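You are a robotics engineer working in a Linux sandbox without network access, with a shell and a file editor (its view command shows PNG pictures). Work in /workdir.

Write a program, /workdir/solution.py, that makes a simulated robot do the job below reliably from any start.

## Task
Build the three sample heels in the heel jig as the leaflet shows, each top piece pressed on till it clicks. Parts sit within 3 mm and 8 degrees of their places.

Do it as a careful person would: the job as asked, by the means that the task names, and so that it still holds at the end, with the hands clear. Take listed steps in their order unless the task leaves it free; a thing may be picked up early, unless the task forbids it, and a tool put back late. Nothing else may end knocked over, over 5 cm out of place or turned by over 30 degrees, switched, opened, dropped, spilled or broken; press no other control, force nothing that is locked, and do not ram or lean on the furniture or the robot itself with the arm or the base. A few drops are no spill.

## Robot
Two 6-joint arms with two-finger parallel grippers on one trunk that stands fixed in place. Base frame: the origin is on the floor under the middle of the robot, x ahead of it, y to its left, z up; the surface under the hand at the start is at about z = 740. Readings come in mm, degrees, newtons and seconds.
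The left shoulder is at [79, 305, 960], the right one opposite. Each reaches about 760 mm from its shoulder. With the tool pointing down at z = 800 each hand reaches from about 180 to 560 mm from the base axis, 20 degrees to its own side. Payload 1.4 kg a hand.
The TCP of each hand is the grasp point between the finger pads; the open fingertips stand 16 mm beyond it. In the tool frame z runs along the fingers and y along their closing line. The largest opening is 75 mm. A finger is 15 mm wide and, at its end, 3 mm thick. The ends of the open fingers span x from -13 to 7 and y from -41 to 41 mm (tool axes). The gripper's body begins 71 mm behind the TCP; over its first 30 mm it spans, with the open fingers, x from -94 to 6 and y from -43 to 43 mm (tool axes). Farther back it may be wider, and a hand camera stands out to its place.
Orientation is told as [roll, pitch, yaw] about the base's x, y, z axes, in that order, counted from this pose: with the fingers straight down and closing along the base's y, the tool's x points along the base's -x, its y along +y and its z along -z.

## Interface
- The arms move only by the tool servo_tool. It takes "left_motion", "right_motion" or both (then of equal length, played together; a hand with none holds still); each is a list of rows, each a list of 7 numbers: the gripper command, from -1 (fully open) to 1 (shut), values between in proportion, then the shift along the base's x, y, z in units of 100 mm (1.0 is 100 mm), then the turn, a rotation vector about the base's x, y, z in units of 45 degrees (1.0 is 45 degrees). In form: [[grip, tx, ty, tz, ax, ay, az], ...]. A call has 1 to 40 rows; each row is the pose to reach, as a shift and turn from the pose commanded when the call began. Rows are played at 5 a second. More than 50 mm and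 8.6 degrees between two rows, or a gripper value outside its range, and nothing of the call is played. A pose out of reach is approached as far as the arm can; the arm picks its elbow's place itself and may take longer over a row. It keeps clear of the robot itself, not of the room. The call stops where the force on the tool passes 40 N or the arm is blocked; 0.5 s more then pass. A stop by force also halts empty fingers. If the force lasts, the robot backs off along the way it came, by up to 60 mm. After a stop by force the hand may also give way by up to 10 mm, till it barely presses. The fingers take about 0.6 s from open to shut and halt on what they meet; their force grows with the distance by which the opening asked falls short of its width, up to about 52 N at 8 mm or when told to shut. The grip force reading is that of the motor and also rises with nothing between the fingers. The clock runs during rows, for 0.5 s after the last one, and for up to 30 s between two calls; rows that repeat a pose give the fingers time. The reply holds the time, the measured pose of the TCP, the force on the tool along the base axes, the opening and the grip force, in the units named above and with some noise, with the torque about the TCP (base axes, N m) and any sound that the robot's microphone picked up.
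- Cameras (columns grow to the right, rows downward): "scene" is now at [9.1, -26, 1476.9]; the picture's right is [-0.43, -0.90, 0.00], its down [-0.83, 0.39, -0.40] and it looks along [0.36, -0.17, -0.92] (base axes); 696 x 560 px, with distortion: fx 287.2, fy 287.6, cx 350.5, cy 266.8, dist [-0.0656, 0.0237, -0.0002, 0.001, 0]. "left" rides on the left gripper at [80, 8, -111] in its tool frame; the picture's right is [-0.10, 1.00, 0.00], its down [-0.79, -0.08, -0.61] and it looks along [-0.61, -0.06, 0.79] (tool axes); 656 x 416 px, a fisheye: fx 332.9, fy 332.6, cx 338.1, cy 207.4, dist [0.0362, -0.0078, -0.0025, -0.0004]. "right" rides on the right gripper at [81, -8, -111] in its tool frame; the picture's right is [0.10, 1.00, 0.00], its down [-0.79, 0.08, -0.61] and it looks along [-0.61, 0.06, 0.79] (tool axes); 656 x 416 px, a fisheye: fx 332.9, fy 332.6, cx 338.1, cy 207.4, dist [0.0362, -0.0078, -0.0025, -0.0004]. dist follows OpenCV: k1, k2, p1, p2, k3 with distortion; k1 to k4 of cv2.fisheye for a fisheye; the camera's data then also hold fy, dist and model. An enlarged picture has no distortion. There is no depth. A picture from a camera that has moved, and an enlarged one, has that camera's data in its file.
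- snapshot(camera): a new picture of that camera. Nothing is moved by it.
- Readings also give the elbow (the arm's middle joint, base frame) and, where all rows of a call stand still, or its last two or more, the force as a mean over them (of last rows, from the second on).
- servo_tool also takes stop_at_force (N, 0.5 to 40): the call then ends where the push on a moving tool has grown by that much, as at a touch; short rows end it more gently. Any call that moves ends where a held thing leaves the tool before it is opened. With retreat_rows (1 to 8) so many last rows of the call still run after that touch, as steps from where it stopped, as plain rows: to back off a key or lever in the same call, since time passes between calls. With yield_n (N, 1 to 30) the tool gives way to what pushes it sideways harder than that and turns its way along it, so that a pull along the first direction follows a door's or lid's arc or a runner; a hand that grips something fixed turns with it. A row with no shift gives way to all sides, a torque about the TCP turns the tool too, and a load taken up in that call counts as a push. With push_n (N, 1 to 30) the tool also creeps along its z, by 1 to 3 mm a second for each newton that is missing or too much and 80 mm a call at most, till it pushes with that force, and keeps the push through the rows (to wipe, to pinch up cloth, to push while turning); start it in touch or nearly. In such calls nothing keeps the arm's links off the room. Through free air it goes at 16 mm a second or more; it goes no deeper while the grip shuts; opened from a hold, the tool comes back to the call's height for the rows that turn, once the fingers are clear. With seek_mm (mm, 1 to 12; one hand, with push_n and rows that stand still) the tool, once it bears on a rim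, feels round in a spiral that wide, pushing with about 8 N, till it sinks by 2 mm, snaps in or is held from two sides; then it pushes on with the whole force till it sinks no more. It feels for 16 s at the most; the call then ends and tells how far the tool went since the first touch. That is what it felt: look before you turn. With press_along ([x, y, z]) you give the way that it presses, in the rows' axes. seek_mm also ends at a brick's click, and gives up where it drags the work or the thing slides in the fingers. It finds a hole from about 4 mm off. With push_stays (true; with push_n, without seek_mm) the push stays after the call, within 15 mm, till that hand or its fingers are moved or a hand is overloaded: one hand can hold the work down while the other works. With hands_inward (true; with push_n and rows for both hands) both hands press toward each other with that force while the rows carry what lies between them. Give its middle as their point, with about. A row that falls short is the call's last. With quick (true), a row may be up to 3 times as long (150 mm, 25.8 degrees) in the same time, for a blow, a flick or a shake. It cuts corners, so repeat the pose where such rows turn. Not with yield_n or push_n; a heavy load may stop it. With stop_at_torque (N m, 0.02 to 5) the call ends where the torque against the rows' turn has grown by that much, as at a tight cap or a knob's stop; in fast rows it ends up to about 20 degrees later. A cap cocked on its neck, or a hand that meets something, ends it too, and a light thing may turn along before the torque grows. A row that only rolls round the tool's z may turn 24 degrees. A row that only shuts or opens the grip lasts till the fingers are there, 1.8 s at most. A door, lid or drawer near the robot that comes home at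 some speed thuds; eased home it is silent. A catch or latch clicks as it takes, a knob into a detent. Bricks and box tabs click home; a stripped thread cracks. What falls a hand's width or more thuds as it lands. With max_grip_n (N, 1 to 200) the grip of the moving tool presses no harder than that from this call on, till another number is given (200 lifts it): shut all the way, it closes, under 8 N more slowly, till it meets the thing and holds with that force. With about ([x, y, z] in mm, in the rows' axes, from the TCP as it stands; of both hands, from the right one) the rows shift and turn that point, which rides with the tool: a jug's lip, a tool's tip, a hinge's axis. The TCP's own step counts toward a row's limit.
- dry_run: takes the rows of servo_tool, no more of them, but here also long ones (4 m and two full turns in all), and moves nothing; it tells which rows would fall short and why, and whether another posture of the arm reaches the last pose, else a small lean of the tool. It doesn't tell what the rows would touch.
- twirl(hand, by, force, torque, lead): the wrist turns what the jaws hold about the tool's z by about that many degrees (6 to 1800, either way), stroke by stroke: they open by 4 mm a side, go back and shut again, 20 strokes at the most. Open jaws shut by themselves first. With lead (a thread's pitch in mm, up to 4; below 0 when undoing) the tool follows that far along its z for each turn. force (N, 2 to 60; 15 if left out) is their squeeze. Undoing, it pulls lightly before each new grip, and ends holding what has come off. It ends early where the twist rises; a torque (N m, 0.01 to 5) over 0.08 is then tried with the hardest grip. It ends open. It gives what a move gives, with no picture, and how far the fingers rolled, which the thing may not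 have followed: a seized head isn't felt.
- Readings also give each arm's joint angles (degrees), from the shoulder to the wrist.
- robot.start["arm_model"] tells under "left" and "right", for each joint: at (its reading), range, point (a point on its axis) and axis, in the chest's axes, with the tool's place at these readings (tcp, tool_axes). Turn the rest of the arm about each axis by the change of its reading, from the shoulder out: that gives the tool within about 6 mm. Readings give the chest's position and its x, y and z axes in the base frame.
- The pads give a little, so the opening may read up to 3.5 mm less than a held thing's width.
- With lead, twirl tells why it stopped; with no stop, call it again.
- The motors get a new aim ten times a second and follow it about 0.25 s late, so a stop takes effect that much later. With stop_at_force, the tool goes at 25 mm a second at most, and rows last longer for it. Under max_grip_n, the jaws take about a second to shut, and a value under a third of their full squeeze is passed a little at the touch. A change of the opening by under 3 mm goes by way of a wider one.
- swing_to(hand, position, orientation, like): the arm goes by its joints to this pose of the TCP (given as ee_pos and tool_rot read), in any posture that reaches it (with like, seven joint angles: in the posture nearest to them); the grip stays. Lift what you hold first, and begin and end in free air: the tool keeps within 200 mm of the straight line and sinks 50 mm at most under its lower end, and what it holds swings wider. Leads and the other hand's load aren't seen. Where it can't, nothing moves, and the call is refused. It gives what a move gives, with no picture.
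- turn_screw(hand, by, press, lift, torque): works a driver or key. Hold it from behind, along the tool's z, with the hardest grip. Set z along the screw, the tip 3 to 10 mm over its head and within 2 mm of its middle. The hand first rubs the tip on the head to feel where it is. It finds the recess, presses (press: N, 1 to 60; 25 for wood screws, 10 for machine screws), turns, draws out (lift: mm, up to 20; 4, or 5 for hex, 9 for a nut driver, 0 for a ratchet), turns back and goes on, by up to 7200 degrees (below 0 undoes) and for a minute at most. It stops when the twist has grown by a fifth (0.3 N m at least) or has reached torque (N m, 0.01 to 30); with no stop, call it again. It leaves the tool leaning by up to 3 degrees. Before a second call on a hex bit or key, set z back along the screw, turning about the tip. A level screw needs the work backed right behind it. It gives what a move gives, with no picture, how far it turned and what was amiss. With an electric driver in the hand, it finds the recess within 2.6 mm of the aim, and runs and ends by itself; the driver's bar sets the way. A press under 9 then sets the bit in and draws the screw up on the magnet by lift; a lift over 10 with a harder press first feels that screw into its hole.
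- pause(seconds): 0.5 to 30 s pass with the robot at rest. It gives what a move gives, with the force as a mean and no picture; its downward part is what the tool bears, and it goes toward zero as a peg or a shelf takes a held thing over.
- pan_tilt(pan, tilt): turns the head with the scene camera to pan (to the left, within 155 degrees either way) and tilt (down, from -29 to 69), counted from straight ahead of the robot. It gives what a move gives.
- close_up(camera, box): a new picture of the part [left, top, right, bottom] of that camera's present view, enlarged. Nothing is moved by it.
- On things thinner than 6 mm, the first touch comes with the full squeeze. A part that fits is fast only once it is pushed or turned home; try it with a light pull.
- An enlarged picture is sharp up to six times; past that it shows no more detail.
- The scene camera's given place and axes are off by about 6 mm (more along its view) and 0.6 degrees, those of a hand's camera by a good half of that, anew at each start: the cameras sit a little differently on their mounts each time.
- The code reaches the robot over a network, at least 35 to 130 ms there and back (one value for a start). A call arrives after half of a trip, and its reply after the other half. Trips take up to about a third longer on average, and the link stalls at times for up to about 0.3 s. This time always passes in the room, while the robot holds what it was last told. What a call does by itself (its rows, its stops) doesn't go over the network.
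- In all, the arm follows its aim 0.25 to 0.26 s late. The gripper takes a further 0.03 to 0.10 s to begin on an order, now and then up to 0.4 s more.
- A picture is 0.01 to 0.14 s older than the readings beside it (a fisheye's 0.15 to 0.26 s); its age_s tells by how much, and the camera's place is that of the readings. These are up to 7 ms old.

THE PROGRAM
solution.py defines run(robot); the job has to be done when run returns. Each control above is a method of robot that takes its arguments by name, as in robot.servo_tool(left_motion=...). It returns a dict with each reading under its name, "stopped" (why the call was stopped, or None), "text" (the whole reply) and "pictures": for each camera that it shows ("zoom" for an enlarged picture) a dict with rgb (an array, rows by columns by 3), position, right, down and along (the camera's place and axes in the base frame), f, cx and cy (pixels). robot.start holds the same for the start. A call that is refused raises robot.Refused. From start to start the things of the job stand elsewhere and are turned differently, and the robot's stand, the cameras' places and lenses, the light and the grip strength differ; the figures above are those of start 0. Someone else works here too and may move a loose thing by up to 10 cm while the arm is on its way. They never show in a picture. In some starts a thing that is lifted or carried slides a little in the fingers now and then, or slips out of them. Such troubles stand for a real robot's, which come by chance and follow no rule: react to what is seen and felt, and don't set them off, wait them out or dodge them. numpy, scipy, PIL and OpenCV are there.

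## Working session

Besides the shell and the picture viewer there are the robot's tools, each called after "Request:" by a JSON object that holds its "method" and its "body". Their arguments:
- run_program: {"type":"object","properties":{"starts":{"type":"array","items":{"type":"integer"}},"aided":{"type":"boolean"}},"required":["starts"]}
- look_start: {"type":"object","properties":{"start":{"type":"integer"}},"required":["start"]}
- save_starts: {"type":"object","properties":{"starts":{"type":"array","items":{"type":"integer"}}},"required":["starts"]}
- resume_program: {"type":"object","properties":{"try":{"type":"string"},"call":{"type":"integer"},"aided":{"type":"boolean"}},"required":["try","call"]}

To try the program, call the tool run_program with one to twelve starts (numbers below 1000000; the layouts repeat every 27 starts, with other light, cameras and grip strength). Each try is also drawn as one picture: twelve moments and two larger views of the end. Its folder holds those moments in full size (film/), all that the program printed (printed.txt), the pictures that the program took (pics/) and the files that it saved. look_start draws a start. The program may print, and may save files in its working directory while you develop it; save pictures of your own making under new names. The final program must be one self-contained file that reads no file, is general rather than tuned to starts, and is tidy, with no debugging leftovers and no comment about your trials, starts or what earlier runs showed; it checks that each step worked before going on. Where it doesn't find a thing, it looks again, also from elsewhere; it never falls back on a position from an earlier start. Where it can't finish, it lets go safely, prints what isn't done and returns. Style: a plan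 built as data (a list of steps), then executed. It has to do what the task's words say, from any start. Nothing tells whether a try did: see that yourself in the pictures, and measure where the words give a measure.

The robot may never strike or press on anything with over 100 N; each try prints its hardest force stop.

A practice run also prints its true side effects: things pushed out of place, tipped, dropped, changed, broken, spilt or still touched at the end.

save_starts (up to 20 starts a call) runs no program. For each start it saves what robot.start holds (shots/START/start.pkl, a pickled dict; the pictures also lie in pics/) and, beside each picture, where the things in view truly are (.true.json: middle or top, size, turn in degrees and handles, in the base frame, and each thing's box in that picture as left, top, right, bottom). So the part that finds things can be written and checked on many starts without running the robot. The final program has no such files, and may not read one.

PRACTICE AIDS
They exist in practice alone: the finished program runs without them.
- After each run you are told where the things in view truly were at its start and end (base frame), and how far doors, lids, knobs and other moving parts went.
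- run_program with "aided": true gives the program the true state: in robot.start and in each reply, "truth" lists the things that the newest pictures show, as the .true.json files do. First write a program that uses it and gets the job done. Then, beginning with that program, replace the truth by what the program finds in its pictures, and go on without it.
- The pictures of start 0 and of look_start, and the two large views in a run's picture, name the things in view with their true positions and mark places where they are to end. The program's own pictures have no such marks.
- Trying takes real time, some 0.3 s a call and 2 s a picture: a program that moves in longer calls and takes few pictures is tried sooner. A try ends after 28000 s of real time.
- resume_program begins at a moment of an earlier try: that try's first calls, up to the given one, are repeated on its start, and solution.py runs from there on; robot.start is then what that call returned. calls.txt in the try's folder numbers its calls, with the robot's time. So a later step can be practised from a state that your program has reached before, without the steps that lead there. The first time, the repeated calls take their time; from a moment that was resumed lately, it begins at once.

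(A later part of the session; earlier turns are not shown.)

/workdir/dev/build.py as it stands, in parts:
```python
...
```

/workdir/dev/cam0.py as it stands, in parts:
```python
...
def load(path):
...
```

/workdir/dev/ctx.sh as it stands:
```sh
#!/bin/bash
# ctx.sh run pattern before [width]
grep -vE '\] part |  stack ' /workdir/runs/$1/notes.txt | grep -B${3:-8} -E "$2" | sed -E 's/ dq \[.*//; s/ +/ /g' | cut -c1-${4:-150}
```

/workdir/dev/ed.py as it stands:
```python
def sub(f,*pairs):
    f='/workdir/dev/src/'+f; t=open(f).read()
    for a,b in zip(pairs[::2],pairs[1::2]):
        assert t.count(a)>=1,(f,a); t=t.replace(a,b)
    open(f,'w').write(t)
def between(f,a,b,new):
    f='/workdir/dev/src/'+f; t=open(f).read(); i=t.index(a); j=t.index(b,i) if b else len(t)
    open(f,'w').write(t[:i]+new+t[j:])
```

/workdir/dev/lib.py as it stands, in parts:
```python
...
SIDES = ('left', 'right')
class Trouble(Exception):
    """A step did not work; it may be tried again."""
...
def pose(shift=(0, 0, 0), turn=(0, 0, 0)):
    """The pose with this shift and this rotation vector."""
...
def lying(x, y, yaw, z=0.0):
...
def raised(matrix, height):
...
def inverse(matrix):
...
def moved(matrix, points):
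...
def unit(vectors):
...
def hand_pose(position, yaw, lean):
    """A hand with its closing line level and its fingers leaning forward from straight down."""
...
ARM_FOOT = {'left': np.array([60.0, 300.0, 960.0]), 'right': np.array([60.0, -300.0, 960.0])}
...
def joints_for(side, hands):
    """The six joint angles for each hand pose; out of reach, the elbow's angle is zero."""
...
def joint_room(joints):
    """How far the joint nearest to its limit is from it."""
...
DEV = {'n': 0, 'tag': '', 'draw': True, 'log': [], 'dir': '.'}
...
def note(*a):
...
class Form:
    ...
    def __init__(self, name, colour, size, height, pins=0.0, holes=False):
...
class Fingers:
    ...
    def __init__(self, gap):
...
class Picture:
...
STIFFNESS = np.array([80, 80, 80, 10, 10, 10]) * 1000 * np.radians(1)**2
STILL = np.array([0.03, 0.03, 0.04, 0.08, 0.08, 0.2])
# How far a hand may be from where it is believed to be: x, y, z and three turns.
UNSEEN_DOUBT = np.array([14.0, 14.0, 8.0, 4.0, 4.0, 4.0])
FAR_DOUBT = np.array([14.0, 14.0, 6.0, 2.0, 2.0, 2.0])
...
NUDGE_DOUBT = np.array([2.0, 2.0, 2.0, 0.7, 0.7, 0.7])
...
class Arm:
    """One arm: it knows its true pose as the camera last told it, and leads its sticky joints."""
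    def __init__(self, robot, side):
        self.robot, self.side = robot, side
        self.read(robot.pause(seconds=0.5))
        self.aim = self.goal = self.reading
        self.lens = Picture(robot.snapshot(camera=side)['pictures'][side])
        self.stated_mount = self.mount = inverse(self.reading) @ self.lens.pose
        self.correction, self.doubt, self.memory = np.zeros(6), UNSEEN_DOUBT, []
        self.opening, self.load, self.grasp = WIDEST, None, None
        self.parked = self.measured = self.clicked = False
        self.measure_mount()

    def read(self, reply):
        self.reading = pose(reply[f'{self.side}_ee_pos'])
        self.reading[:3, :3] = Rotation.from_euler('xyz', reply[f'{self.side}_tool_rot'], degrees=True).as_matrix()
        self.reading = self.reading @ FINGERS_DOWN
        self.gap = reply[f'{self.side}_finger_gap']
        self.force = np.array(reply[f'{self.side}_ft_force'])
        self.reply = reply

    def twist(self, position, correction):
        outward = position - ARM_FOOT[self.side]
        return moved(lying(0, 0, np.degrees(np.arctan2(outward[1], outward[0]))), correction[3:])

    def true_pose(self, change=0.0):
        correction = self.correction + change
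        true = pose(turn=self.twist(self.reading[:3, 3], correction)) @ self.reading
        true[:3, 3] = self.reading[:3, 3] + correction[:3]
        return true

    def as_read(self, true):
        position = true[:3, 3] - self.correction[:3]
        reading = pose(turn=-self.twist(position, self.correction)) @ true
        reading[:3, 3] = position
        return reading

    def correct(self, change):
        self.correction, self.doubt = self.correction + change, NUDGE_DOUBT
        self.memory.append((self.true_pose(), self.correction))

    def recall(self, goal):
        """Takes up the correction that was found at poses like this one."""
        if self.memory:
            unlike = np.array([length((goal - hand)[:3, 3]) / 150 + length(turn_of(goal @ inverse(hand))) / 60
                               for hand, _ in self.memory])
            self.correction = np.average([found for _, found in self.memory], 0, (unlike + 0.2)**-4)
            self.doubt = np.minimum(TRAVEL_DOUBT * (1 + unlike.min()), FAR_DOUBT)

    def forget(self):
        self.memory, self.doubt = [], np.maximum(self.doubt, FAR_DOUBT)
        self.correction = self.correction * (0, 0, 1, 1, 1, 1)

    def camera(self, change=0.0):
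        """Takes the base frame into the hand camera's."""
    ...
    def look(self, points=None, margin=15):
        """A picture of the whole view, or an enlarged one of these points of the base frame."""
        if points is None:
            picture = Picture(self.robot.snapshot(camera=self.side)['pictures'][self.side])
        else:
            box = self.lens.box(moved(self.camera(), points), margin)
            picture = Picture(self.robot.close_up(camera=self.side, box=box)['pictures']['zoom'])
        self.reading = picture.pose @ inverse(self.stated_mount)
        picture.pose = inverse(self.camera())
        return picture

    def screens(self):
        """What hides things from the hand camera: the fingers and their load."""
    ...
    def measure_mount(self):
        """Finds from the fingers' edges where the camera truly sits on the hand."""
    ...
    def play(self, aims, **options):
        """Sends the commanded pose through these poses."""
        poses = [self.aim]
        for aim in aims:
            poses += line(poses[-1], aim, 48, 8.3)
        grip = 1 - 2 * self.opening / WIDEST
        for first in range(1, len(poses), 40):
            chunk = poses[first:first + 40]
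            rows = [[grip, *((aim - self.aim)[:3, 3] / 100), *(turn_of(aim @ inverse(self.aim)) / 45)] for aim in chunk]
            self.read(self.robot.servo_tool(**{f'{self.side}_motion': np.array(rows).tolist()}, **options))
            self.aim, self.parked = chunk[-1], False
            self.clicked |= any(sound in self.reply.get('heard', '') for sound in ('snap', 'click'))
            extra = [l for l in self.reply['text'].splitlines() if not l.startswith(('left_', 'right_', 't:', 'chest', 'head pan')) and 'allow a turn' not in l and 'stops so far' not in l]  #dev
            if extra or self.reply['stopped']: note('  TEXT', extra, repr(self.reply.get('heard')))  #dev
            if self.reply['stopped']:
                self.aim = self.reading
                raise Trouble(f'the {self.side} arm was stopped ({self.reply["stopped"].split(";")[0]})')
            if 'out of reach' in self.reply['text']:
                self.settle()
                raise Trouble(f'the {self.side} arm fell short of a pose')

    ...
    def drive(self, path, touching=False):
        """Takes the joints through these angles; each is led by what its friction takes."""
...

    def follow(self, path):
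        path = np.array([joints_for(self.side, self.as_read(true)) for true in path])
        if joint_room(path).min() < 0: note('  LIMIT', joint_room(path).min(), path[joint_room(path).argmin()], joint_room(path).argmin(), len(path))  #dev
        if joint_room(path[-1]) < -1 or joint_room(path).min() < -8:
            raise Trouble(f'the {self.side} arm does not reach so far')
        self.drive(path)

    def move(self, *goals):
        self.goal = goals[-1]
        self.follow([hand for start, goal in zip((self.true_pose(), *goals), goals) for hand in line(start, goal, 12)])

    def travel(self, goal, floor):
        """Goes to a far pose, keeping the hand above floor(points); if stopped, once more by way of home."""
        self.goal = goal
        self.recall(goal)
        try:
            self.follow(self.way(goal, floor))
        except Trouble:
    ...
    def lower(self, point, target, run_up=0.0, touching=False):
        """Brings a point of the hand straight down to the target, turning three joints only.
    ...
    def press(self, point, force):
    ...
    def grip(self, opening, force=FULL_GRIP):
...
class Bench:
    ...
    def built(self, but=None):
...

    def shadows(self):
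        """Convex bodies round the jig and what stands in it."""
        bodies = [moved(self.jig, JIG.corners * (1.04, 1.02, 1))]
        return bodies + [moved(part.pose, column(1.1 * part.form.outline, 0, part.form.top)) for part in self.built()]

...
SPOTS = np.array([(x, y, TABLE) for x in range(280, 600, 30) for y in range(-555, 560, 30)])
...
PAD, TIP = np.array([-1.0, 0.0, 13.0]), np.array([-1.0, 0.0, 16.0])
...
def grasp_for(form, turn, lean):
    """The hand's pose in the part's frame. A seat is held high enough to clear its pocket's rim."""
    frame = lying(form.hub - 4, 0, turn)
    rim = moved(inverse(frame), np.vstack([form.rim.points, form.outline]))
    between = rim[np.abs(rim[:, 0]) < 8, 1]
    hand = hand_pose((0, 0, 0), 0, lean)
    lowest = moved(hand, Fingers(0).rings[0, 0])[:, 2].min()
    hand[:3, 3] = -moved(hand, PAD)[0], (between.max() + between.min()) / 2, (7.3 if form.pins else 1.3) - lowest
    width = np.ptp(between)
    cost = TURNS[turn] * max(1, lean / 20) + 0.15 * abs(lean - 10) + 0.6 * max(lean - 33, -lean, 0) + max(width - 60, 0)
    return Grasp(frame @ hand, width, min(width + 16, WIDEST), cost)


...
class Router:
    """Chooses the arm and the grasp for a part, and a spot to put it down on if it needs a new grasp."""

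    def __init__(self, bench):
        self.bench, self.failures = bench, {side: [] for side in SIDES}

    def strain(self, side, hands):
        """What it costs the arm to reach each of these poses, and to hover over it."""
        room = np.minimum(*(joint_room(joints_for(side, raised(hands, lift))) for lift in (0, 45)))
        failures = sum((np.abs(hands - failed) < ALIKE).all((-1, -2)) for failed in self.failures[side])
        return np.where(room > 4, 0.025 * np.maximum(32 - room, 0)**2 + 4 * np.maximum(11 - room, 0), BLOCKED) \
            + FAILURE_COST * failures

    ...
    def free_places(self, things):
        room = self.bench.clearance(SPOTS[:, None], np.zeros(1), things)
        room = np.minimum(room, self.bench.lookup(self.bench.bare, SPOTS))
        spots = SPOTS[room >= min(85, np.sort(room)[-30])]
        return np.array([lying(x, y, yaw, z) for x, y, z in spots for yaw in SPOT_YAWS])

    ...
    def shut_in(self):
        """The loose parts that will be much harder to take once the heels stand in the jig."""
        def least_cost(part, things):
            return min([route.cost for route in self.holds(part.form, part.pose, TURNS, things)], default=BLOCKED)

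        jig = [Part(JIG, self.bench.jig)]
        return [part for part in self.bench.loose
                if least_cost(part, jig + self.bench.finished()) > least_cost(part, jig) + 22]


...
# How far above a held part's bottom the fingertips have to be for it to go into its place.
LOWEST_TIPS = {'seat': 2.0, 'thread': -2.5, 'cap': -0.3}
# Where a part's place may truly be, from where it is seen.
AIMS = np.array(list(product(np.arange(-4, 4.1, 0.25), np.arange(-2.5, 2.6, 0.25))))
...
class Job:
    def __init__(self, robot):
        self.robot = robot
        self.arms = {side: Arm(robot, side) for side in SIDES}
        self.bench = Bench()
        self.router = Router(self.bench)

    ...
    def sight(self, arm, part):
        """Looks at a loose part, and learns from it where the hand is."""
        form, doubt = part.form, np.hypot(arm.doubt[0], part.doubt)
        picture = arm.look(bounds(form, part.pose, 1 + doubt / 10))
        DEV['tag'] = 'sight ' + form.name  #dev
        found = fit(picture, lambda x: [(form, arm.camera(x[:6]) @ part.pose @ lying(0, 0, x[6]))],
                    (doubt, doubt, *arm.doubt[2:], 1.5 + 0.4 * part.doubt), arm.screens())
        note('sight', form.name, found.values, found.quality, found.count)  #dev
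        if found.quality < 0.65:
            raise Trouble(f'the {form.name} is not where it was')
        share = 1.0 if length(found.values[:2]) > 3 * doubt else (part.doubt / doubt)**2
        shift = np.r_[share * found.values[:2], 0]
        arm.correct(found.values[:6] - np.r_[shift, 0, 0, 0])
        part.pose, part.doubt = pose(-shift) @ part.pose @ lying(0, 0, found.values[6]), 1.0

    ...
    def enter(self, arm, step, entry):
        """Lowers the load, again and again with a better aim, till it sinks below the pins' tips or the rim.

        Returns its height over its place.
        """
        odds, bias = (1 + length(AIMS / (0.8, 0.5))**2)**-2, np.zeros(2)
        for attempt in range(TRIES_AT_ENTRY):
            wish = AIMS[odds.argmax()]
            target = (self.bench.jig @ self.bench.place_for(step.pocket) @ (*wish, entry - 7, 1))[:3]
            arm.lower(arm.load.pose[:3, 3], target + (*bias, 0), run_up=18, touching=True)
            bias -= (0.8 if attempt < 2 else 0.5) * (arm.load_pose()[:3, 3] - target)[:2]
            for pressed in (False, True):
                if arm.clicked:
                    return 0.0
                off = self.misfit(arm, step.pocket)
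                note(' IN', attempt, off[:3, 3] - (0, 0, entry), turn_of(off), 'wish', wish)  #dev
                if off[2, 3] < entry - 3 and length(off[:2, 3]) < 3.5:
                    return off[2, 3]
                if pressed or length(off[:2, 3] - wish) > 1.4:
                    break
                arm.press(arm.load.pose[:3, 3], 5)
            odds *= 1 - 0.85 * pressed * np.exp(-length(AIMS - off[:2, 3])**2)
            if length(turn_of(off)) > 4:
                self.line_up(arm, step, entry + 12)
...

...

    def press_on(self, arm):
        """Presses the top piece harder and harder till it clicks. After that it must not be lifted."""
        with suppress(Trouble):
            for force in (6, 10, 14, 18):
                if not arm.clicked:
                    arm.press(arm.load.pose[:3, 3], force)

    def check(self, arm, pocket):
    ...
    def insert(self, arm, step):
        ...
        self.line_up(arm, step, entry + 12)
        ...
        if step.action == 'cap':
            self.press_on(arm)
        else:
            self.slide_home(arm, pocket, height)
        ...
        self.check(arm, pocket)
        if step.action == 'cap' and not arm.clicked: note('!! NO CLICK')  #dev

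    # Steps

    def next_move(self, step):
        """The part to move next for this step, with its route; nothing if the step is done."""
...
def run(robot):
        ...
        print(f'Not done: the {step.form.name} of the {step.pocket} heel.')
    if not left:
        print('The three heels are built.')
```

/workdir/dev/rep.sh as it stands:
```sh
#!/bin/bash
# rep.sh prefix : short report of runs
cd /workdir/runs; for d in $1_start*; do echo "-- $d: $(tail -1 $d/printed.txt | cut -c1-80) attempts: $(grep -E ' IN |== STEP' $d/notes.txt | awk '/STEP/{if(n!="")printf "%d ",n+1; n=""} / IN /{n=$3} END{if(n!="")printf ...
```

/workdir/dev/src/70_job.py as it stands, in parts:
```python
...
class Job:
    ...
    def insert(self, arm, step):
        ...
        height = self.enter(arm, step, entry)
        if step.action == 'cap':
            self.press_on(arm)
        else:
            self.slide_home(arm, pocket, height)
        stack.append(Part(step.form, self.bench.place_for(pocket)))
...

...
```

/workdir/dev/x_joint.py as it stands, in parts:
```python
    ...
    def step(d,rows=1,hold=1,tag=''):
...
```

```bash
cd /workdir/runs && grep -vE '\] part |  stack ' 024_start9/notes.txt | sed -E 's/ +/ /g' | cut -c1-190 | head -24; grep -c 'NO CLICK' */notes.txt | grep -v ':0'; /workdir/dev/ctx.sh 024_start0 'snap|click' 5 130 | head -30
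```

```text
[1] mount left 0 [-0.03 -0.9 -2.13 -0.04 -0.04 0.1 ] 1.00
[2] mount right 0 [-1.77 2.22 2.23 -0.08 -0.1 0.01] 0.98
[2] move [0.4 0.1 2.2] [ 0.43 -0.25 -0.1 ] F [1.4 1.6 0.4] sur [ 0.05 0.5 0.07 -0.07 0.06 -0.05] dq [ 45.02 -3.42 8.17 -4.85 -0.57 -14.78]
[2] move [-0.8 -1. 2.9] [-1.03 -0.02 0.1 ] F [ 1.2 -1. 1.1] sur [-0.02 0.88 -0.1 0.17 0.41 0.08] dq [-79.33 -5.54 16.73 -12.04 -0.28 -19.23]
[3] jig [509. -98.58] 0.05 1.00
[9] == STEP fetch None large lift right 180.00 40.00 [641.16 -98.81] [ 340. -555.] 48.51 t 10.80
[9] move [-0.36 2.15 -0.93] [0.4 0.43 0.05] F [-2.2 -1.2 1.7] sur [-0.06 -0.4 0.76 -0.7 -0.45 -0.34] dq [ 91.94 53.64 -45.31 -41.47 -21.93 35.91]
[10] sight large lift [-14.03 -2.31 11.12 -0.1 -4.16 0.42 -0.17] 1.00 143
[10] LIMIT -1.40 [ 23.21 78.56 14.6 56.42 -21.08 28.07] 4 7
[10] move [ -7.81 -4.78 -22.61] [-1.21 2.67 0.18] F [ 8. 3.6 -1.3] sur [ 0.13 -3.51 2.91 -2.21 -0.1 0.33] dq [ -2.27 23.19 -35.81 15.86 0.89 -1.62]
[11] sight large lift [-1.02 -6.11 -1.43 -0.29 0.17 -0.13 -0.4 ] 0.34 124
[11] !! TROUBLE the large lift is not where it was
[11] LIMIT -16.00 [ 23.04 83.24 0. 68.94 -20.99 27.73] 3 31
[11] LIMIT -16.00 [ 23.04 83.24 0. 68.94 -20.99 27.73] 3 21
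[11] !! TROUBLE the right arm does not reach so far
[11] LIMIT -16.00 [ 23.04 83.24 0. 68.94 -20.99 27.73] 3 31
[11] LIMIT -16.00 [ 23.04 83.24 0. 68.94 -20.99 27.73] 3 21
[11] !! TROUBLE the right arm does not reach so far
[11] LIMIT -16.00 [ 23.04 83.24 0. 68.94 -20.99 27.73] 3 31
[11] LIMIT -16.00 [ 23.04 83.24 0. 68.94 -20.99 27.73] 3 21
[11] !! TROUBLE the right arm does not reach so far
[11] LIMIT -16.00 [ 23.04 83.24 0. 68.94 -20.99 27.73] 3 31
[11] LIMIT -16.00 [ 23.04 83.24 0. 68.94 -20.99 27.73] 3 21
[11] !! TROUBLE the right arm does not reach so far
[136] IN 0 [ 1.48 0.26 -0.66] [-0.72 -0.32 0.37] wish [0. 0.]
[136] move [1.43 1.31 5.16] [ 0.64 -0.62 0.1 ] F [-2.4 -1.8 3.3] sur [ 0. 0.63 -0. 0.57 -0.16 0. ]
[137] load 0 0 [-0.05 0.01 -0.02 -0.03 0. 0.01] 0.83 73 gap 44.00
[137] pocket LOW [-1.15 -0.01 -1.94 0.16 0.22 0.13 -0.26 -0.24 0.29 -0.52] 0.83 250
[137] IN 1 [-0.29 0.28 -4.47] [-0.58 0.09 0.49] wish [0. 0.]
[137] TEXT ['heard: snap'] 'snap'
--
[153] OFF [-2.42 2.34 -3.71] [-0.48 0.42 0.34]
[153] move [-0.89 0.75 4.24] [ 0.19 -0.17 0.06] F [-4.6 -1.5 3.3] sur [-0. 0.72 -0. -0.31 -0.04 -0. ]
[154] load 0 0 [-0.11 -0.01 0.05 0.17 -0.03 -0.04] 0.97 68 gap 40.30
[154] pocket MEDIUM [ 0.59 -1.1 1.3 -0. 0.01 -0.02 -0.32 0.24 -0.55 -0.24] 0.89 313
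[154] IN 0 [-0.59 -0.27 -1.88] [-1.17 0.17 0.1 ] wish [0. 0.]
[154] TEXT ['heard: snap'] 'snap'
--
[162] OFF [-1.75 0.35 -2.68] [-0.34 0.11 0.2 ]
[162] move [2.02 0.63 5.87] [ 0.24 -0.84 -0.01] F [-2.6 -0.8 3. ] sur [-0. 0.8 -0. 0.2 -0.02 -0. ]
[163] load 0 0 [ 0.06 -0.02 -0.13 0. -0.06 0.02] 1.00 64 gap 36.80
[163] pocket HIGH [-0.06 -0.94 0.86 0.04 0.06 0.1 -0.1 0.09 -0.95 0.18] 0.88 379
[163] IN 0 [ 2.27 -0.08 -0.42] [-0.46 -0.29 0.23] wish [0. 0.]
[163] TEXT ['heard: snap'] 'snap'
```

```bash
cd /workdir/dev && cp -r src src_024 && python3 - <<'E'
from ed import *
between('40_arm.py','    def twist(self, position, correction):','    def recall(self, goal):','''    def twist(self, position, correction):
        """The turn of a correction, which is told about the axes outward, across and up."""
        outward = self.outward(position)
        turn = correction[3] * outward + correction[4] * outward @ lying(0, 0, -90)[:3, :3] + (0, 0, correction[5])
        return Rotation.from_rotvec(turn, degrees=True).as_matrix()

    def outward(self, position):
        return unit((position - ARM_FOOT[self.side]) * (1, 1, 0))

    def true_pose(self, change=0.0):
        correction, true = self.correction + change, self.reading.copy()
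        true[:3, :3] = self.twist(true[:3, 3], correction) @ true[:3, :3]
        true[:3, 3] += correction[:3]
        return true

    def joints_at(self, true, correction):
        """The joint angles that are read when the hand truly is at these poses."""
        hands = np.array(true)
        hands[..., :3, 3] -= correction[:3]
        hands[..., :3, :3] = self.twist(hands[..., :3, 3], -correction) @ hands[..., :3, :3]
        return joints_for(self.side, hands)

    def correct(self, change):
        self.correction, self.doubt = self.correction + change, NUDGE_DOUBT
        self.memory.append((self.true_pose(), self.correction))
        self.findings.append(self.correction)
        self.usual = np.median(self.findings, 0)

''')
sub('40_arm.py',
"""        self.memory, self.doubt = [], np.maximum(self.doubt, FAR_DOUBT)
        self.correction = self.correction * (0, 0, 1, 1, 1, 1)
""","""        self.memory, self.correction, self.doubt = [], self.usual, np.maximum(self.doubt, FAR_DOUBT)
""",
"""        self.correction, self.doubt, self.memory = np.zeros(6), UNSEEN_DOUBT, []
""","""        self.correction = self.usual = np.zeros(6)
        self.doubt, self.memory, self.findings = UNSEEN_DOUBT, [], []
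""",
"""            picture = Picture(self.robot.snapshot(camera=self.side)['pictures'][self.side])
        else:
            box = self.lens.box(moved(self.camera(), points), margin)
            picture = Picture(self.robot.close_up(camera=self.side, box=box)['pictures']['zoom'])
""","""            picture = Picture(self.robot.snapshot(camera=self.side)['pictures'][self.side])
        else:
            reply = self.robot.close_up(camera=self.side, box=self.lens.box(moved(self.camera(), points), margin))
            picture = Picture(reply['pictures']['zoom'])
            self.listen(reply)
""",
"""            self.clicked |= any(sound in self.reply.get('heard', '') for sound in ('snap', 'click'))
""","",
"""        self.reply = reply

""","""        self.reply = reply
        self.listen(reply)

    def listen(self, reply):
        self.clicked |= any(sound in (reply.get('heard') or '') for sound in ('snap', 'click'))

""",
"""        self.robot, self.side = robot, side
        self.read(""","""        self.robot, self.side = robot, side
        self.parked = self.measured = self.clicked = False
        self.read(""",
"""        self.parked = self.measured = self.clicked = False
        self.measure_mount()""","""        self.measure_mount()""",
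"""STILL = np""","""# Near its full stretch the elbow is moved slowly, and it is never straightened further than this.
STRAIGHTEST = 19.0
STILL = np""")
between('40_arm.py','    def follow(self, path):','    def move(self, *goals):','''    def follow(self, path):
        """Goes through these true poses; where the arm is too short for one, it stays nearer to the shoulder."""
        route = [joints_for(self.side, self.reading)]
        for true in path:
            nearer = np.repeat(true[None], 70, 0)
            nearer[:, :3, 3] -= np.outer(range(70), self.outward(true[:3, 3]))
            options = self.joints_at(nearer, self.correction)
            short = (options[:, 2] > STRAIGHTEST).argmax()
            steps = np.abs(options[short] - route[-1])[:3].max() / np.clip(options[short, 2] / 10, 2, 5.2)
            route += list(np.linspace(route[-1], options[short], 2 + int(steps))[1:])
        room = joint_room(np.array(route[1:]))
        if room.min() < 0 or short: note('  LIMIT', room.min(), 'short', short, route[1 + room.argmin()], room.argmin(), len(room))  #dev
        if short > 10 or room[-1] < -1 or room.min() < -8:
            raise Trouble(f'the {self.side} arm does not reach so far')
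        self.drive(route[1:])

''')
sub('60_routes.py',
"""    def __init__(self, bench):
        self.bench, self.failures = bench, {side: [] for side in SIDES}
""","""    def __init__(self, bench, arms):
        self.bench, self.arms, self.failures = bench, arms, {side: [] for side in SIDES}
""",
"""        room = np.minimum(*(joint_room(joints_for(side, raised(hands, lift))) for lift in (0, 45)))
""","""        arm = self.arms[side]
        room = np.minimum(*(joint_room(arm.joints_at(raised(hands, lift), arm.usual)) for lift in (0, 45)))
""",
"(7.3 if form.pins","(8.4 if form.pins",
"""        spots = SPOTS[room >=""","""        room[self.bench.behind_jig(SPOTS)] = 0
        spots = SPOTS[room >=""",
"""        \"\"\"The loose parts that will be much harder to take once the heels stand in the jig.\"\"\"""",
"""        \"\"\"The loose parts that will be hidden, or much harder to take, once the heels stand in the jig.\"\"\"""",
"""        return [part for part in self.bench.loose
                if least_cost""","""        return [part for part in self.bench.loose if self.bench.behind_jig(part.pose[:3, 3])
                or least_cost""")
sub('50_bench.py',"""    def shadows(self):""","""    def behind_jig(self, points):
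        local = moved(inverse(self.jig), points)
        return (local[..., 0] > 0) & (local[..., 0] < 175) & (np.abs(local[..., 1]) < 160)

    def shadows(self):""")
sub('70_job.py',"Router(self.bench)","Router(self.bench, self.arms)",
"""        DEV['tag'] = 'sight ' + form.name  #dev
""","""        heels = [(other.form, arm.camera() @ other.pose) for other in self.bench.built()]
        DEV['tag'] = 'sight ' + form.name  #dev
""",
"1.5 + 0.4 * part.doubt), arm.screens())","1.5 + 0.4 * part.doubt), arm.screens() + heels)",
"""LOWEST_TIPS = {'seat': 2.0, 'thread': -2.5, 'cap': -0.3}
""","""LOWEST_TIPS = {'seat': 3.0, 'thread': -2.5, 'cap': -0.3}
# How far below the pocket's rim or the pins' tips a part's bottom is once it has gone in.
SUNK = {'seat': 2.2, 'thread': 3.0, 'cap': 3.0}
""",
"off[2, 3] < entry - 3 and","off[2, 3] < entry - SUNK[step.action] and",
"""    def press_on(self, arm):
        \"\"\"Presses the top piece harder and harder till it clicks. After that it must not be lifted.\"\"\"
        with suppress(Trouble):
            for force in (6, 10, 14, 18):
                if not arm.clicked:
                    arm.press(arm.load.pose[:3, 3], force)
""","""    def press_on(self, arm, point):
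        \"\"\"Presses the top piece harder and harder till it clicks. After that it must not be lifted.\"\"\"
        with suppress(Trouble):
            for force in (6, 10, 14, 18, 24):
                if not arm.clicked:
                    arm.press(point, force)

    def press_again(self, arm, part):
        \"\"\"Presses on the middle of a top piece with the shut fingertips.\"\"\"
        top = moved(self.bench.jig @ part.pose, (0, 0, part.form.height))
        arm.grip(2)
        arm.move(pose(top + (0, 0, 12) - moved(arm.true_pose(), TIP)) @ arm.true_pose())
        arm.lower(TIP, top - (0, 0, 3), touching=True)
        self.press_on(arm, TIP)
        arm.press(TIP, 0)
        arm.move(raised(arm.true_pose(), 25))
""",
"self.press_on(arm)\n","self.press_on(arm, arm.load.pose[:3, 3])\n",
"""        if step.action == 'cap' and not arm.clicked: note('!! NO CLICK')  #dev
""","""        if step.action == 'cap' and not arm.clicked:
            note('!! NO CLICK')  #dev
            self.press_again(arm, stack[-1])
            self.silent += [] if arm.clicked else [step]
""",
"""        self.router = Router(self.bench, self.arms)
""","""        self.router = Router(self.bench, self.arms)
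        self.silent = []
""",
"""    if not left:
""","""    for step in job.silent:
        print(f'Not done: the {step.form.name} is on, but it did not click.')
    if not left and not job.silent:
""")
E
grep -n as_read src/*; python3 build.py && python3 - <<'E'
import sys; sys.path.insert(0,'/workdir/dev')
from lib import *
a=Arm.__new__(Arm); a.side='left'; a.reading=hand_pose((500,100,780),-10,30); a.correction=np.array([5,-3,2,1,-4,2.])
t=a.true_pose(); print(a.joints_at(t,a.correction)-joints_for('left',a.reading))
o=a.reading[:3,3]-ARM_FOOT['left']; old=pose(turn=moved(lying(0,0,np.degrees(np.arctan2(o[1],o[0]))),a.correction[3:]))@a.reading; print(abs(old-t)[:3,:3].max())
print(a.joints_at(np.array([t,t]),a.correction))
E
```

```text
1606 lines
[0. 0. 0. 0. 0. 0.]
2.220446049250313e-16
[[-25.91  42.22  82.81  25.92   7.88 -13.86]
 [-25.91  42.22  82.81  25.92   7.88 -13.86]]
```

```bash
cd /workdir/dev && python3 - <<'E'
from ed import *
sub('70_job.py',"""        if step.action == 'cap':
            self.press_on(arm, arm.load.pose[:3, 3])
""","""        if step.action == 'cap':
            if not os.getcwd().endswith(('start2', 'start6')):  #dev
             self.press_on(arm, arm.load.pose[:3, 3])
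""")
E
python3 build.py
```

```text
1607 lines
```

Request:
{"method": "run_program", "body": {"starts": [9,13,2,3,5,6]}}

```text
start 9: the program ran to its end; ended at 938 s after 495 calls; force stops 0; side effects: none; picture: runs/025_start9/film.png
truly, at the start (base frame, mm): low heel seat middle [421.0, 108.0, 758.0], turned -168.0 degrees; large lift middle [719.0, 187.0, 744.0], turned -68.0 degrees; middling lift middle [332.0, 303.0, 744.0], turned -19.0 degrees; medium heel seat middle [346.0, -107.0, 762.0], turned -140.0 degrees; large lift middle [643.0, -89.0, 744.0], turned 79.0 degrees; middling lift middle [329.0, 208.0, 744.0], turned 127.0 degrees; small lift middle [618.0, 276.0, 744.0], turned 152.0 degrees; high heel seat middle [531.0, -606.0, 766.0], turned -165.0 degrees; large lift middle [330.0, 119.0, 744.0], turned -115.0 degrees; middling lift middle [462.0, -512.0, 744.0], turned -79.0 degrees; small lift middle [570.0, -475.0, 744.0], turned 131.0 degrees; tiny lift middle [597.0, 364.0, 744.0], turned -89.0 degrees; top piece middle [472.0, -346.0, 744.0], turned -20.0 degrees; top piece middle [629.0, -270.0, 744.0], turned 130.0 degrees; top piece middle [545.0, 170.0, 744.0], turned -112.0 degrees
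truly, at the end (base frame, mm): low heel seat middle [523.0, -5.0, 766.0], turned -90.0 degrees; large lift middle [523.0, -175.0, 767.0], turned -90.0 degrees; middling lift middle [521.0, -6.0, 775.0], turned -90.0 degrees; medium heel seat middle [524.0, -90.0, 770.0], turned -90.0 degrees; large lift middle [523.0, -90.0, 767.0], turned -90.0 degrees; middling lift middle [522.0, -176.0, 775.0], turned -91.0 degrees; small lift middle [521.0, -176.0, 783.0], turned -91.0 degrees; high heel seat middle [523.0, -175.0, 774.0], turned -91.0 degrees; large lift middle [522.0, -6.0, 767.0], turned -90.0 degrees; middling lift middle [522.0, -90.0, 775.0], turned -90.0 degrees; small lift middle [521.0, -89.0, 783.0], turned -90.0 degrees; tiny lift middle [519.0, -175.0, 791.0], turned -91.0 degrees; top piece middle [520.0, -5.0, 784.0], turned -89.0 degrees; top piece middle [520.0, -90.0, 792.0], turned -90.0 degrees; top piece middle [519.0, -175.0, 800.0], turned -91.0 degrees
The three heels are built.

start 13: the program ran to its end; ended at 998 s after 514 calls; force stops 0; side effects: none; picture: runs/025_start13/film.png
truly, at the start (base frame, mm): low heel seat middle [342.0, 110.0, 758.0], turned -42.0 degrees; large lift middle [529.0, 289.0, 744.0], turned 39.0 degrees; middling lift middle [403.0, 298.0, 744.0], turned 66.0 degrees; medium heel seat middle [288.0, -160.0, 762.0], turned 35.0 degrees; large lift middle [507.0, -343.0, 744.0], turned 98.0 degrees; middling lift middle [703.0, 361.0, 744.0], turned 54.0 degrees; small lift middle [316.0, -13.0, 744.0], turned 20.0 degrees; high heel seat middle [385.0, -287.0, 766.0], turned 42.0 degrees; large lift middle [495.0, -238.0, 744.0], turned 51.0 degrees; middling lift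 middle [499.0, -498.0, 744.0], turned 155.0 degrees; small lift middle [406.0, -51.0, 744.0], turned 70.0 degrees; tiny lift middle [332.0, 201.0, 744.0], turned -45.0 degrees; top piece middle [591.0, -290.0, 744.0], turned 114.0 degrees; top piece middle [644.0, -167.0, 744.0], turned -48.0 degrees; top piece middle [608.0, 64.0, 744.0], turned -69.0 degrees
truly, at the end (base frame, mm): low heel seat middle [523.0, 45.0, 766.0], turned -91.0 degrees; large lift middle [523.0, -126.0, 767.0], turned -91.0 degrees; middling lift middle [522.0, -40.0, 775.0], turned -90.0 degrees; medium heel seat middle [523.0, -40.0, 770.0], turned -90.0 degrees; large lift middle [522.0, 44.0, 767.0], turned -91.0 degrees; middling lift middle [522.0, -126.0, 775.0], turned -91.0 degrees; small lift middle [521.0, -40.0, 783.0], turned -90.0 degrees; high heel seat middle [523.0, -126.0, 774.0], turned -90.0 degrees; large lift middle [523.0, -40.0, 767.0], turned -91.0 degrees; middling lift middle [522.0, 44.0, 775.0], turned -91.0 degrees; small lift middle [521.0, -126.0, 783.0], turned -91.0 degrees; tiny lift middle [520.0, -126.0, 791.0], turned -90.0 degrees; top piece middle [520.0, 45.0, 784.0], turned -91.0 degrees; top piece middle [520.0, -40.0, 792.0], turned -90.0 degrees; top piece middle [519.0, -126.0, 800.0], turned -90.0 degrees
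Trouble: the grey top piece is not where it was.
The three heels are built.

start 2: the program ran to its end; ended at 976 s after 498 calls; force stops 0; side effects: none; picture: runs/025_start2/film.png
truly, at the start (base frame, mm): low heel seat middle [430.0, 360.0, 758.0], turned 89.0 degrees; large lift middle [650.0, 194.0, 744.0], turned -11.0 degrees; middling lift middle [289.0, 380.0, 744.0], turned -32.0 degrees; medium heel seat middle [688.0, -245.0, 762.0], turned -8.0 degrees; large lift middle [521.0, -343.0, 744.0], turned -32.0 degrees; middling lift middle [604.0, 74.0, 744.0], turned 147.0 degrees; small lift middle [343.0, 202.0, 744.0], turned 110.0 degrees; high heel seat middle [366.0, -135.0, 766.0], turned 52.0 degrees; large lift middle [357.0, 87.0, 744.0], turned 128.0 degrees; middling lift middle [477.0, -464.0, 744.0], turned 0.0 degrees; small lift middle [276.0, -58.0, 744.0], turned 158.0 degrees; tiny lift middle [593.0, 320.0, 744.0], turned 155.0 degrees; top piece middle [312.0, -433.0, 744.0], turned 118.0 degrees; top piece middle [403.0, -270.0, 744.0], turned 117.0 degrees; top piece middle [436.0, 170.0, 744.0], turned 128.0 degrees
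truly, at the end (base frame, mm): low heel seat middle [473.0, 45.0, 766.0], turned -90.0 degrees; large lift middle [471.0, -126.0, 767.0], turned -90.0 degrees; middling lift middle [472.0, -40.0, 775.0], turned -90.0 degrees; medium heel seat middle [473.0, -40.0, 770.0], turned -90.0 degrees; large lift middle [473.0, 45.0, 767.0], turned -90.0 degrees; middling lift middle [471.0, 45.0, 775.0], turned -90.0 degrees; small lift middle [471.0, -126.0, 783.0], turned -90.0 degrees; high heel seat middle [473.0, -126.0, 774.0], turned -90.0 degrees; large lift middle [473.0, -40.0, 767.0], turned -90.0 degrees; middling lift middle [471.0, -126.0, 775.0], turned -91.0 degrees; small lift middle [471.0, -40.0, 783.0], turned -90.0 degrees; tiny lift middle [469.0, -126.0, 791.0], turned -90.0 degrees; top piece middle [471.0, 45.0, 784.0], turned -90.0 degrees; top piece middle [470.0, -40.0, 792.0], turned -91.0 degrees; top piece middle [468.0, -126.0, 800.0], turned -90.0 degrees
The three heels are built.

start 3: the program ran to its end; ended at 854 s after 449 calls; force stops 0; side effects: none; picture: runs/025_start3/film.png
truly, at the start (base frame, mm): low heel seat middle [290.0, -108.0, 758.0], turned 61.0 degrees; large lift middle [374.0, 334.0, 744.0], turned 122.0 degrees; middling lift middle [539.0, 103.0, 744.0], turned -34.0 degrees; medium heel seat middle [384.0, -483.0, 762.0], turned -67.0 degrees; large lift middle [595.0, -174.0, 744.0], turned -156.0 degrees; middling lift middle [374.0, 108.0, 744.0], turned 89.0 degrees; small lift middle [321.0, -9.0, 744.0], turned -99.0 degrees; high heel seat middle [366.0, -337.0, 766.0], turned -31.0 degrees; large lift middle [263.0, 169.0, 744.0], turned -77.0 degrees; middling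 lift middle [341.0, -231.0, 744.0], turned 64.0 degrees; small lift middle [574.0, -292.0, 744.0], turned -3.0 degrees; tiny lift middle [485.0, 229.0, 744.0], turned -14.0 degrees; top piece middle [263.0, -467.0, 744.0], turned -150.0 degrees; top piece middle [285.0, -310.0, 744.0], turned 169.0 degrees; top piece middle [603.0, -7.0, 744.0], turned -162.0 degrees
truly, at the end (base frame, mm): low heel seat middle [473.0, -6.0, 766.0], turned -90.0 degrees; large lift middle [473.0, -175.0, 767.0], turned -90.0 degrees; middling lift middle [472.0, -5.0, 775.0], turned -90.0 degrees; medium heel seat middle [473.0, -90.0, 770.0], turned -90.0 degrees; large lift middle [472.0, -5.0, 767.0], turned -90.0 degrees; middling lift middle [472.0, -90.0, 775.0], turned -89.0 degrees; small lift middle [471.0, -90.0, 783.0], turned -89.0 degrees; high heel seat middle [473.0, -175.0, 774.0], turned -90.0 degrees; large lift middle [472.0, -90.0, 767.0], turned -89.0 degrees; middling lift middle [472.0, -175.0, 775.0], turned -90.0 degrees; small lift middle [470.0, -175.0, 783.0], turned -90.0 degrees; tiny lift middle [469.0, -175.0, 791.0], turned -91.0 degrees; top piece middle [471.0, -6.0, 784.0], turned -89.0 degrees; top piece middle [470.0, -90.0, 792.0], turned -89.0 degrees; top piece middle [469.0, -175.0, 800.0], turned -90.0 degrees
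The three heels are built.

start 5: the program ran to its end; ended at 1035 s after 552 calls; force stops 0; side effects: none; picture: runs/025_start5/film.png
truly, at the start (base frame, mm): low heel seat middle [238.0, 252.0, 758.0], turned 128.0 degrees; large lift middle [465.0, 220.0, 744.0], turned 127.0 degrees; middling lift middle [430.0, 345.0, 744.0], turned -135.0 degrees; medium heel seat middle [338.0, -214.0, 762.0], turned -117.0 degrees; large lift middle [212.0, -46.0, 744.0], turned 77.0 degrees; middling lift middle [271.0, 113.0, 744.0], turned -72.0 degrees; small lift middle [413.0, 448.0, 744.0], turned 10.0 degrees; high heel seat middle [648.0, -312.0, 766.0], turned -10.0 degrees; large lift middle [556.0, -91.0, 744.0], turned -128.0 degrees; middling lift middle [244.0, -294.0, 744.0], turned 52.0 degrees; small lift middle [587.0, -207.0, 744.0], turned -156.0 degrees; tiny lift middle [251.0, 358.0, 744.0], turned -168.0 degrees; top piece middle [561.0, -295.0, 744.0], turned 11.0 degrees; top piece middle [530.0, -7.0, 744.0], turned -17.0 degrees; top piece middle [576.0, 98.0, 744.0], turned -98.0 degrees
truly, at the end (base frame, mm): low heel seat middle [423.0, 95.0, 766.0], turned -90.0 degrees; large lift middle [423.0, 10.0, 767.0], turned -90.0 degrees; middling lift middle [421.0, 96.0, 775.0], turned -90.0 degrees; medium heel seat middle [424.0, 10.0, 770.0], turned -90.0 degrees; large lift middle [422.0, -74.0, 767.0], turned -89.0 degrees; middling lift middle [422.0, 10.0, 775.0], turned -90.0 degrees; small lift middle [421.0, 10.0, 783.0], turned -90.0 degrees; high heel seat middle [423.0, -74.0, 774.0], turned -89.0 degrees; large lift middle [422.0, 96.0, 767.0], turned -90.0 degrees; middling lift middle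 [422.0, -74.0, 775.0], turned -89.0 degrees; small lift middle [421.0, -74.0, 783.0], turned -89.0 degrees; tiny lift middle [420.0, -74.0, 791.0], turned -89.0 degrees; top piece middle [420.0, 95.0, 784.0], turned -90.0 degrees; top piece middle [420.0, 10.0, 792.0], turned -90.0 degrees; top piece middle [419.0, -74.0, 800.0], turned -90.0 degrees
Trouble: the grey top piece does not lie in its place.
Trouble: the grey top piece is held too low.
The three heels are built.

start 6: the program ran to its end; ended at 874 s after 457 calls; force stops 0; side effects: none; picture: runs/025_start6/film.png
truly, at the start (base frame, mm): low heel seat middle [269.0, 74.0, 758.0], turned 155.0 degrees; large lift middle [365.0, 103.0, 744.0], turned -65.0 degrees; middling lift middle [417.0, 385.0, 744.0], turned 93.0 degrees; medium heel seat middle [342.0, -125.0, 762.0], turned -16.0 degrees; large lift middle [597.0, -162.0, 744.0], turned -144.0 degrees; middling lift middle [315.0, 214.0, 744.0], turned 111.0 degrees; small lift middle [618.0, 253.0, 744.0], turned -16.0 degrees; high heel seat middle [281.0, -411.0, 766.0], turned -136.0 degrees; large lift middle [255.0, -27.0, 744.0], turned 137.0 degrees; middling lift middle [360.0, -237.0, 744.0], turned -15.0 degrees; small lift middle [505.0, -422.0, 744.0], turned 162.0 degrees; tiny lift middle [604.0, 36.0, 744.0], turned 131.0 degrees; top piece middle [478.0, -261.0, 744.0], turned 170.0 degrees; top piece middle [362.0, 22.0, 744.0], turned 79.0 degrees; top piece middle [512.0, 253.0, 744.0], turned -127.0 degrees
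truly, at the end (base frame, mm): low heel seat middle [473.0, 46.0, 766.0], turned -90.0 degrees; large lift middle [473.0, 46.0, 767.0], turned -90.0 degrees; middling lift middle [471.0, -41.0, 775.0], turned -90.0 degrees; medium heel seat middle [473.0, -40.0, 770.0], turned -90.0 degrees; large lift middle [473.0, -41.0, 767.0], turned -90.0 degrees; middling lift middle [472.0, -125.0, 775.0], turned -90.0 degrees; small lift middle [471.0, -125.0, 783.0], turned -90.0 degrees; high heel seat middle [474.0, -125.0, 774.0], turned -91.0 degrees; large lift middle [473.0, -125.0, 767.0], turned -90.0 degrees; middling lift middle [472.0, 46.0, 775.0], turned -90.0 degrees; small lift middle [471.0, -41.0, 783.0], turned -90.0 degrees; tiny lift middle [470.0, -125.0, 791.0], turned -90.0 degrees; top piece middle [470.0, 46.0, 784.0], turned -89.0 degrees; top piece middle [470.0, -40.0, 792.0], turned -90.0 degrees; top piece middle [469.0, -125.0, 800.0], turned -91.0 degrees
Trouble: the grey top piece does not lie in its place.
The three heels are built.
```

```bash
cd /workdir/dev; ./rep.sh 025 | cut -c1-140 | head -50; ./ctx.sh 025_start5 'TROUBLE' 22 150 | head -70
```

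```text
-- 025_start13: The three heels are built. attempts: 1 1 1 1 1 1 1 3 1 2 1 2 1 3 2
[11] !! TROUBLE the grey top piece is not where it was
[97] == STEP HOOK thread HIGH middling lift left 129.93 50.00 [703.16 348.42] [648.32 344.29] 65.73 t 583.80
-- 025_start2: The three heels are built. attempts: 2 1 1 2 1 1 1 1 5 2 2 1 2 2 2
[130] !! NO CLICK
[140] !! NO CLICK
[150] !! NO CLICK
-- 025_start3: The three heels are built. attempts: 2 2 2 1 2 1 1 1 2 2 1 1 11 2
-- 025_start5: The three heels are built. attempts: 2 1 3 1 3 1 2 2 1 1 1 1 3 1 2 2
[146] !! TROUBLE the grey top piece does not lie in its place
[150] !! TROUBLE the grey top piece is held too low
-- 025_start6: The three heels are built. attempts: 4 2 2 1 1 2 2 1 1 1 1 1 1 2 2 3
[129] !! TROUBLE the grey top piece does not lie in its place
[148] !! NO CLICK
-- 025_start9: The three heels are built. attempts: 2 3 2 1 2 1 2 1 2 1 2 2 3 2 3
[10] LIMIT 3.53 short 3 [ 23.13 76.99 19.53 53.23 -21.02 28.05] 14 16
[11] LIMIT 3.49 short 5 [ 23.21 77.57 19.49 52.19 -21.21 28.02] 0 1
[12] LIMIT 3.69 short 8 [ 23.45 77.31 19.69 52.57 -21.06 28.19] 0 1
[13] LIMIT 3.28 short 7 [ 23.44 77.54 19.28 52.78 -21.05 28.11] 0 1
[56] == STEP HOOK thread HIGH large lift left -123.37 50.00 [704.53 175.45] [650.53 185.89] 66.33 t 247.80
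[142] move [-3.5 0.24 -4.93] [-0.22 0.48 -0.13] F [-1. -0.9 -0.2] sur [-0.25 -0.28 -0.64 0.34 -0. -0.41]
[143] load 0 0 [2.45 0.04 0.14 0.23 0.07 1.24] 0.84 68 gap 40.40
[143] pocket MEDIUM [ 0.31 -0.22 0.41 0.34 -0.36 0.34 -0.08 0.09 0.26 0.07] 0.82 350
[143] TIPS 0.98 [ 0.83 -0.04 2.89]
[143] move [-1.09 -1.65 -0.23] [-0.24 0.32 -0.02] F [-4.4 -3.8 -0.2] sur [ 0.08 0.04 -0.11 -0.31 -0.04 0.05]
[144] load 0 0 [ 1.77 0.3 -1.37 -0.46 -1. -0.5 ] 0.81 67 gap 40.40
[144] pocket MEDIUM [-1.59 1.41 -0.83 0.16 -0.47 0.71 0.14 -0.38 0.01 0.89] 0.79 355
[144] OFF [-0.79 0.57 -2.74] [-0.23 -1.04 -0.56]
[144] move [-0.45 0.83 4.42] [ 0.24 -0.25 0.18] F [-1.9 -0.2 2.8] sur [-0. 0.66 -0. -0.14 -0.02 0. ]
[145] load 0 0 [ 1.76 0.19 -1.51 -0.75 -1.11 -0.77] 0.93 67 gap 40.40
[145] pocket MEDIUM [ 0.51 -0.21 0.57 -0.07 0.01 -0.08 0.08 -0.37 0.2 1.17] 0.79 298
[145] IN 0 [ 2.33 0.33 -3.79] [-1.44 -2.14 -1.62] wish [0. 0.]
[145] press 6 [-0.52 -0.72 -0.63] [-0.15 0.16 0.01] F [1. 2.7 8.2]
[145] press 10 [-0.84 0. -0.61] [0. 0.1 0. ] F [ 2.9 3.1 12.6]
[145] press 14 [-0.37 -0.31 -0.83] [ 0. 0.2 -0.1] F [-2.5 -0.5 14.5]
[145] press 18 [-0.56 -0.12 -0.39] [ 0.19 -0.1 0.05] F [ 1.8 1.2 21.1]
[145] press 24 [-2.29 -1.97 -2.87] [-0.18 0.5 -0.05] F [ 0.4 0.1 23.9]
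[145] press 0 [3.48 3.04 5.55] [ 0.66 -0.82 -0.03] F [3.8 2.9 1.1]
[145] grip 54.40 200 54.40 0.10
[145] move [ 0.4 -0.4 0.85] [0. 0.1 0. ] F [ 1.6 2.6 -1.9] sur [ 0. -0.02 0.25 -0.28 -0. 0. ]
[146] pocket MEDIUM [-0.36 -0.04 -0.76 0.04 0.4 -0.2 0.18 -0.62 0.56 0.69] 0.74 408
[146] CHECK [-0.96 -1.11 6.16 1.12 0.85 0.75] 0.74 69
[146] !! TROUBLE the grey top piece does not lie in its place
[146] move [0.55 0.15 3.17] [-0.49 -0.34 -0.02] F [ 1.6 -1.9 0.4] sur [-0.03 0.66 0.13 -0.2 -0.13 -0.05]
[147] == STEP cap MEDIUM grey top piece left 0.00 18.00 [421.93 10.84] False 8.04 t 822.60
[147] move [-1.29 -0.39 -2.76] [0.01 0.36 0.12] F [-2.2 2.9 0.4] sur [ 0.06 -0.26 -0.19 0.13 0.19 0.22]
[148] sight grey top piece [ 4.04 -2.38 1.4 0.47 2.08 0.58 -0.57] 0.99 91
[148] move [ 0.59 0.89 -0.41] [ 0.19 0.23 -0.02] F [ 0.2 -0.6 1.4] sur [-0.14 -0.27 0.39 -0.39 0.03 -0.15]
[149] sight grey top piece [-1.47 -0.32 0.46 0.12 -0.06 -0.03 0.15] 1.00 91
[149] move [-0.48 -1.18 -0.63] [-0.16 0.07 -0.01] F [-4.2 3.6 1.2] sur [ 0. -0.1 0. 0.11 0. 0. ]
[149] DOWN [-0.49 -1.2 -0.63]
[149] grip 0 14 41.00 13.80
[149] grip 0 200 40.40 55.20
[149] move [ 0.1 0.51 -1.79] [0.09 0.33 0.3 ] F [ 1.6 -0.1 1.5] sur [-0.11 -0.37 0.23 -0.21 0. 0.22]
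[150] load 0 0 [-0.87 -0.09 1.01 -0.69 0.16 -0.29] 1.00 68 gap 40.40
[150] pocket MEDIUM [-2.67 1.98 -1.12 0.3 -1.37 0.07 0.01 0.05 0.34 0.41] 0.94 344
[150] TIPS -0.82 [3.17 0.05 1.34]
[150] !! TROUBLE the grey top piece is held too low
```

```bash
cd /workdir/dev && ./ctx.sh 025_start6 'TROUBLE' 18 150; grep -A16 'TROUBLE' ../runs/025_start6/notes.txt | grep -vE '\] part |  stack ' | sed -E 's/ dq \[.*//; s/ +/ /g' | cut -c1-150
```

```text
[125] TIPS 0.70 [2.71 0.03 1.83]
[125] move [ 0.84 -0.51 -2.31] [ 0.21 0.1 -0.06] F [-2.7 -1.8 -0.1] sur [ 0.19 -0.23 -0.13 0.4 -0.26 0.08]
[126] load 0 0 [-0.03 -0. 0.01 0.03 0.02 -0.06] 1.00 70 gap 40.50
[126] pocket MEDIUM [-0.11 0.56 -0.15 -0.12 0.1 -0.14 -0.03 0.22 -0.47 0.26] 0.84 305
[126] OFF [ 0.63 -0.52 -2.71] [ 0.11 0.11 -0.3 ]
[126] move [0.72 1.15 6.14] [ 0.42 -0.6 0.02] F [-2.4 -0.9 3.7] sur [-0. 0.93 -0. 0.13 -0.03 -0. ]
[127] load 0 0 [ 0.2 0.04 -0.22 -0.16 -0.09 -0.07] 1.00 70 gap 40.50
[127] pocket MEDIUM [ 0.67 -0.67 0.52 -0.27 0.04 -0.23 -0.02 0.28 -0.1 0.05] 0.79 279
[127] IN 0 [ 2.11 0.31 -0.5 ] [-0.13 0.07 -0.3 ] wish [0. 0.]
[127] move [0.11 0.38 2.22] [ 0.2 -0.24 0.01] F [-7.3 -4.5 3.5] sur [-0. 0.43 -0. 0.17 -0.04 -0. ]
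[128] load 0 0 [-0. 0.03 0.09 0.02 -0.03 -0.01] 1.00 71 gap 40.50
[128] pocket MEDIUM [ 0.45 -0.05 1.12 -0.15 0.12 -0.16 -0.07 0.41 -0.2 -0.16] 0.78 288
[128] IN 1 [-0.24 -0.59 -3.51] [-0.49 0.73 -0.21] wish [0. 0.]
[128] press 0 [0.54 0.03 1.32] [ 0.01 -0.13 -0.02] F [4.1 2.8 2.4]
[128] grip 54.50 200 54.50 0.10
[128] move [ 0.5 0.1 -0.95] [ 0.2 -0.19 0.04] F [ 0.6 1. -1.9] sur [ 0. 0.13 -0.48 0.63 -0. 0. ]
[129] pocket MEDIUM [ 0.29 -0.76 -1.59 0.54 0.43 0.17 -0.09 0.86 -0.13 0.31] 0.73 418
[129] CHECK [-0.91 -0.68 2.87 -0.09 0.11 -0.02] 0.98 72
[129] !! TROUBLE the grey top piece does not lie in its place
[129] !! TROUBLE the grey top piece does not lie in its place
[129] move [0.68 1.19 3.48] [-0.4 -0.32 0.1 ] F [ 2. -3.1 0.6] sur [-0.17 0.76 0.09 -0.36 -0.12 -0.07]
[133] == STEP cap MEDIUM grey top piece right 0.00 18.00 [463.73 -30.17] False 9.82 t 785.30
[133] move [-3.53 0.98 -1.31] [0.07 0.06 0.21] F [-3.7 -3.2 0.4] sur [-0.31 0.46 -1.08 0.58 -0.06 -0.13]
[134] sight grey top piece [ 1.94 -0.47 -1.23 -0.17 0.7 0.54 -0.49] 0.82 91
[134] move [ 2.88 -0.7 2.01] [-0.09 -0.06 -0.02] F [ 0.2 -0.4 1.2] sur [ 0.23 -0.3 1. -0.66 0. 0. ]
[135] sight grey top piece [-1.5 0.68 0.19 0.57 -0.45 -0.06 0.54] 1.00 91
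[135] move [0.26 0.19 1.35] [ 0.11 -0.01 0.04] F [-3.2 -1.6 0.4] sur [ 0. 0.11 0. -0.15 -0.11 0. ]
[135] move [-0.16 -0.3 -0.55] [-0.1 0.09 -0.06] F [-5.1 -1.8 0.4] sur [ 0. -0.1 0. -0. 0. -0. ]
[135] DOWN [-0.19 -0.32 -0.56]
[135] grip 0 14 40.90 14.20
[135] grip 0 200 40.50 51.30
[135] move [ 2.02 0.9 -2.36] [ 0.05 0.02 -0.14] F [-1.5 -1.8 0.9] sur [ 0.06 -0.66 0.58 0.08 -0.02 -0.09]
[136] load 0 0 [-0.67 -0.17 0.05 -0.15 -0.06 0.74] 1.00 69 gap 40.50
[136] pocket MEDIUM [ 0.22 -2.46 -0.37 0.48 -0.57 -0.25 -0.18 0.31 -1.15 -0.03] 0.89 363
```

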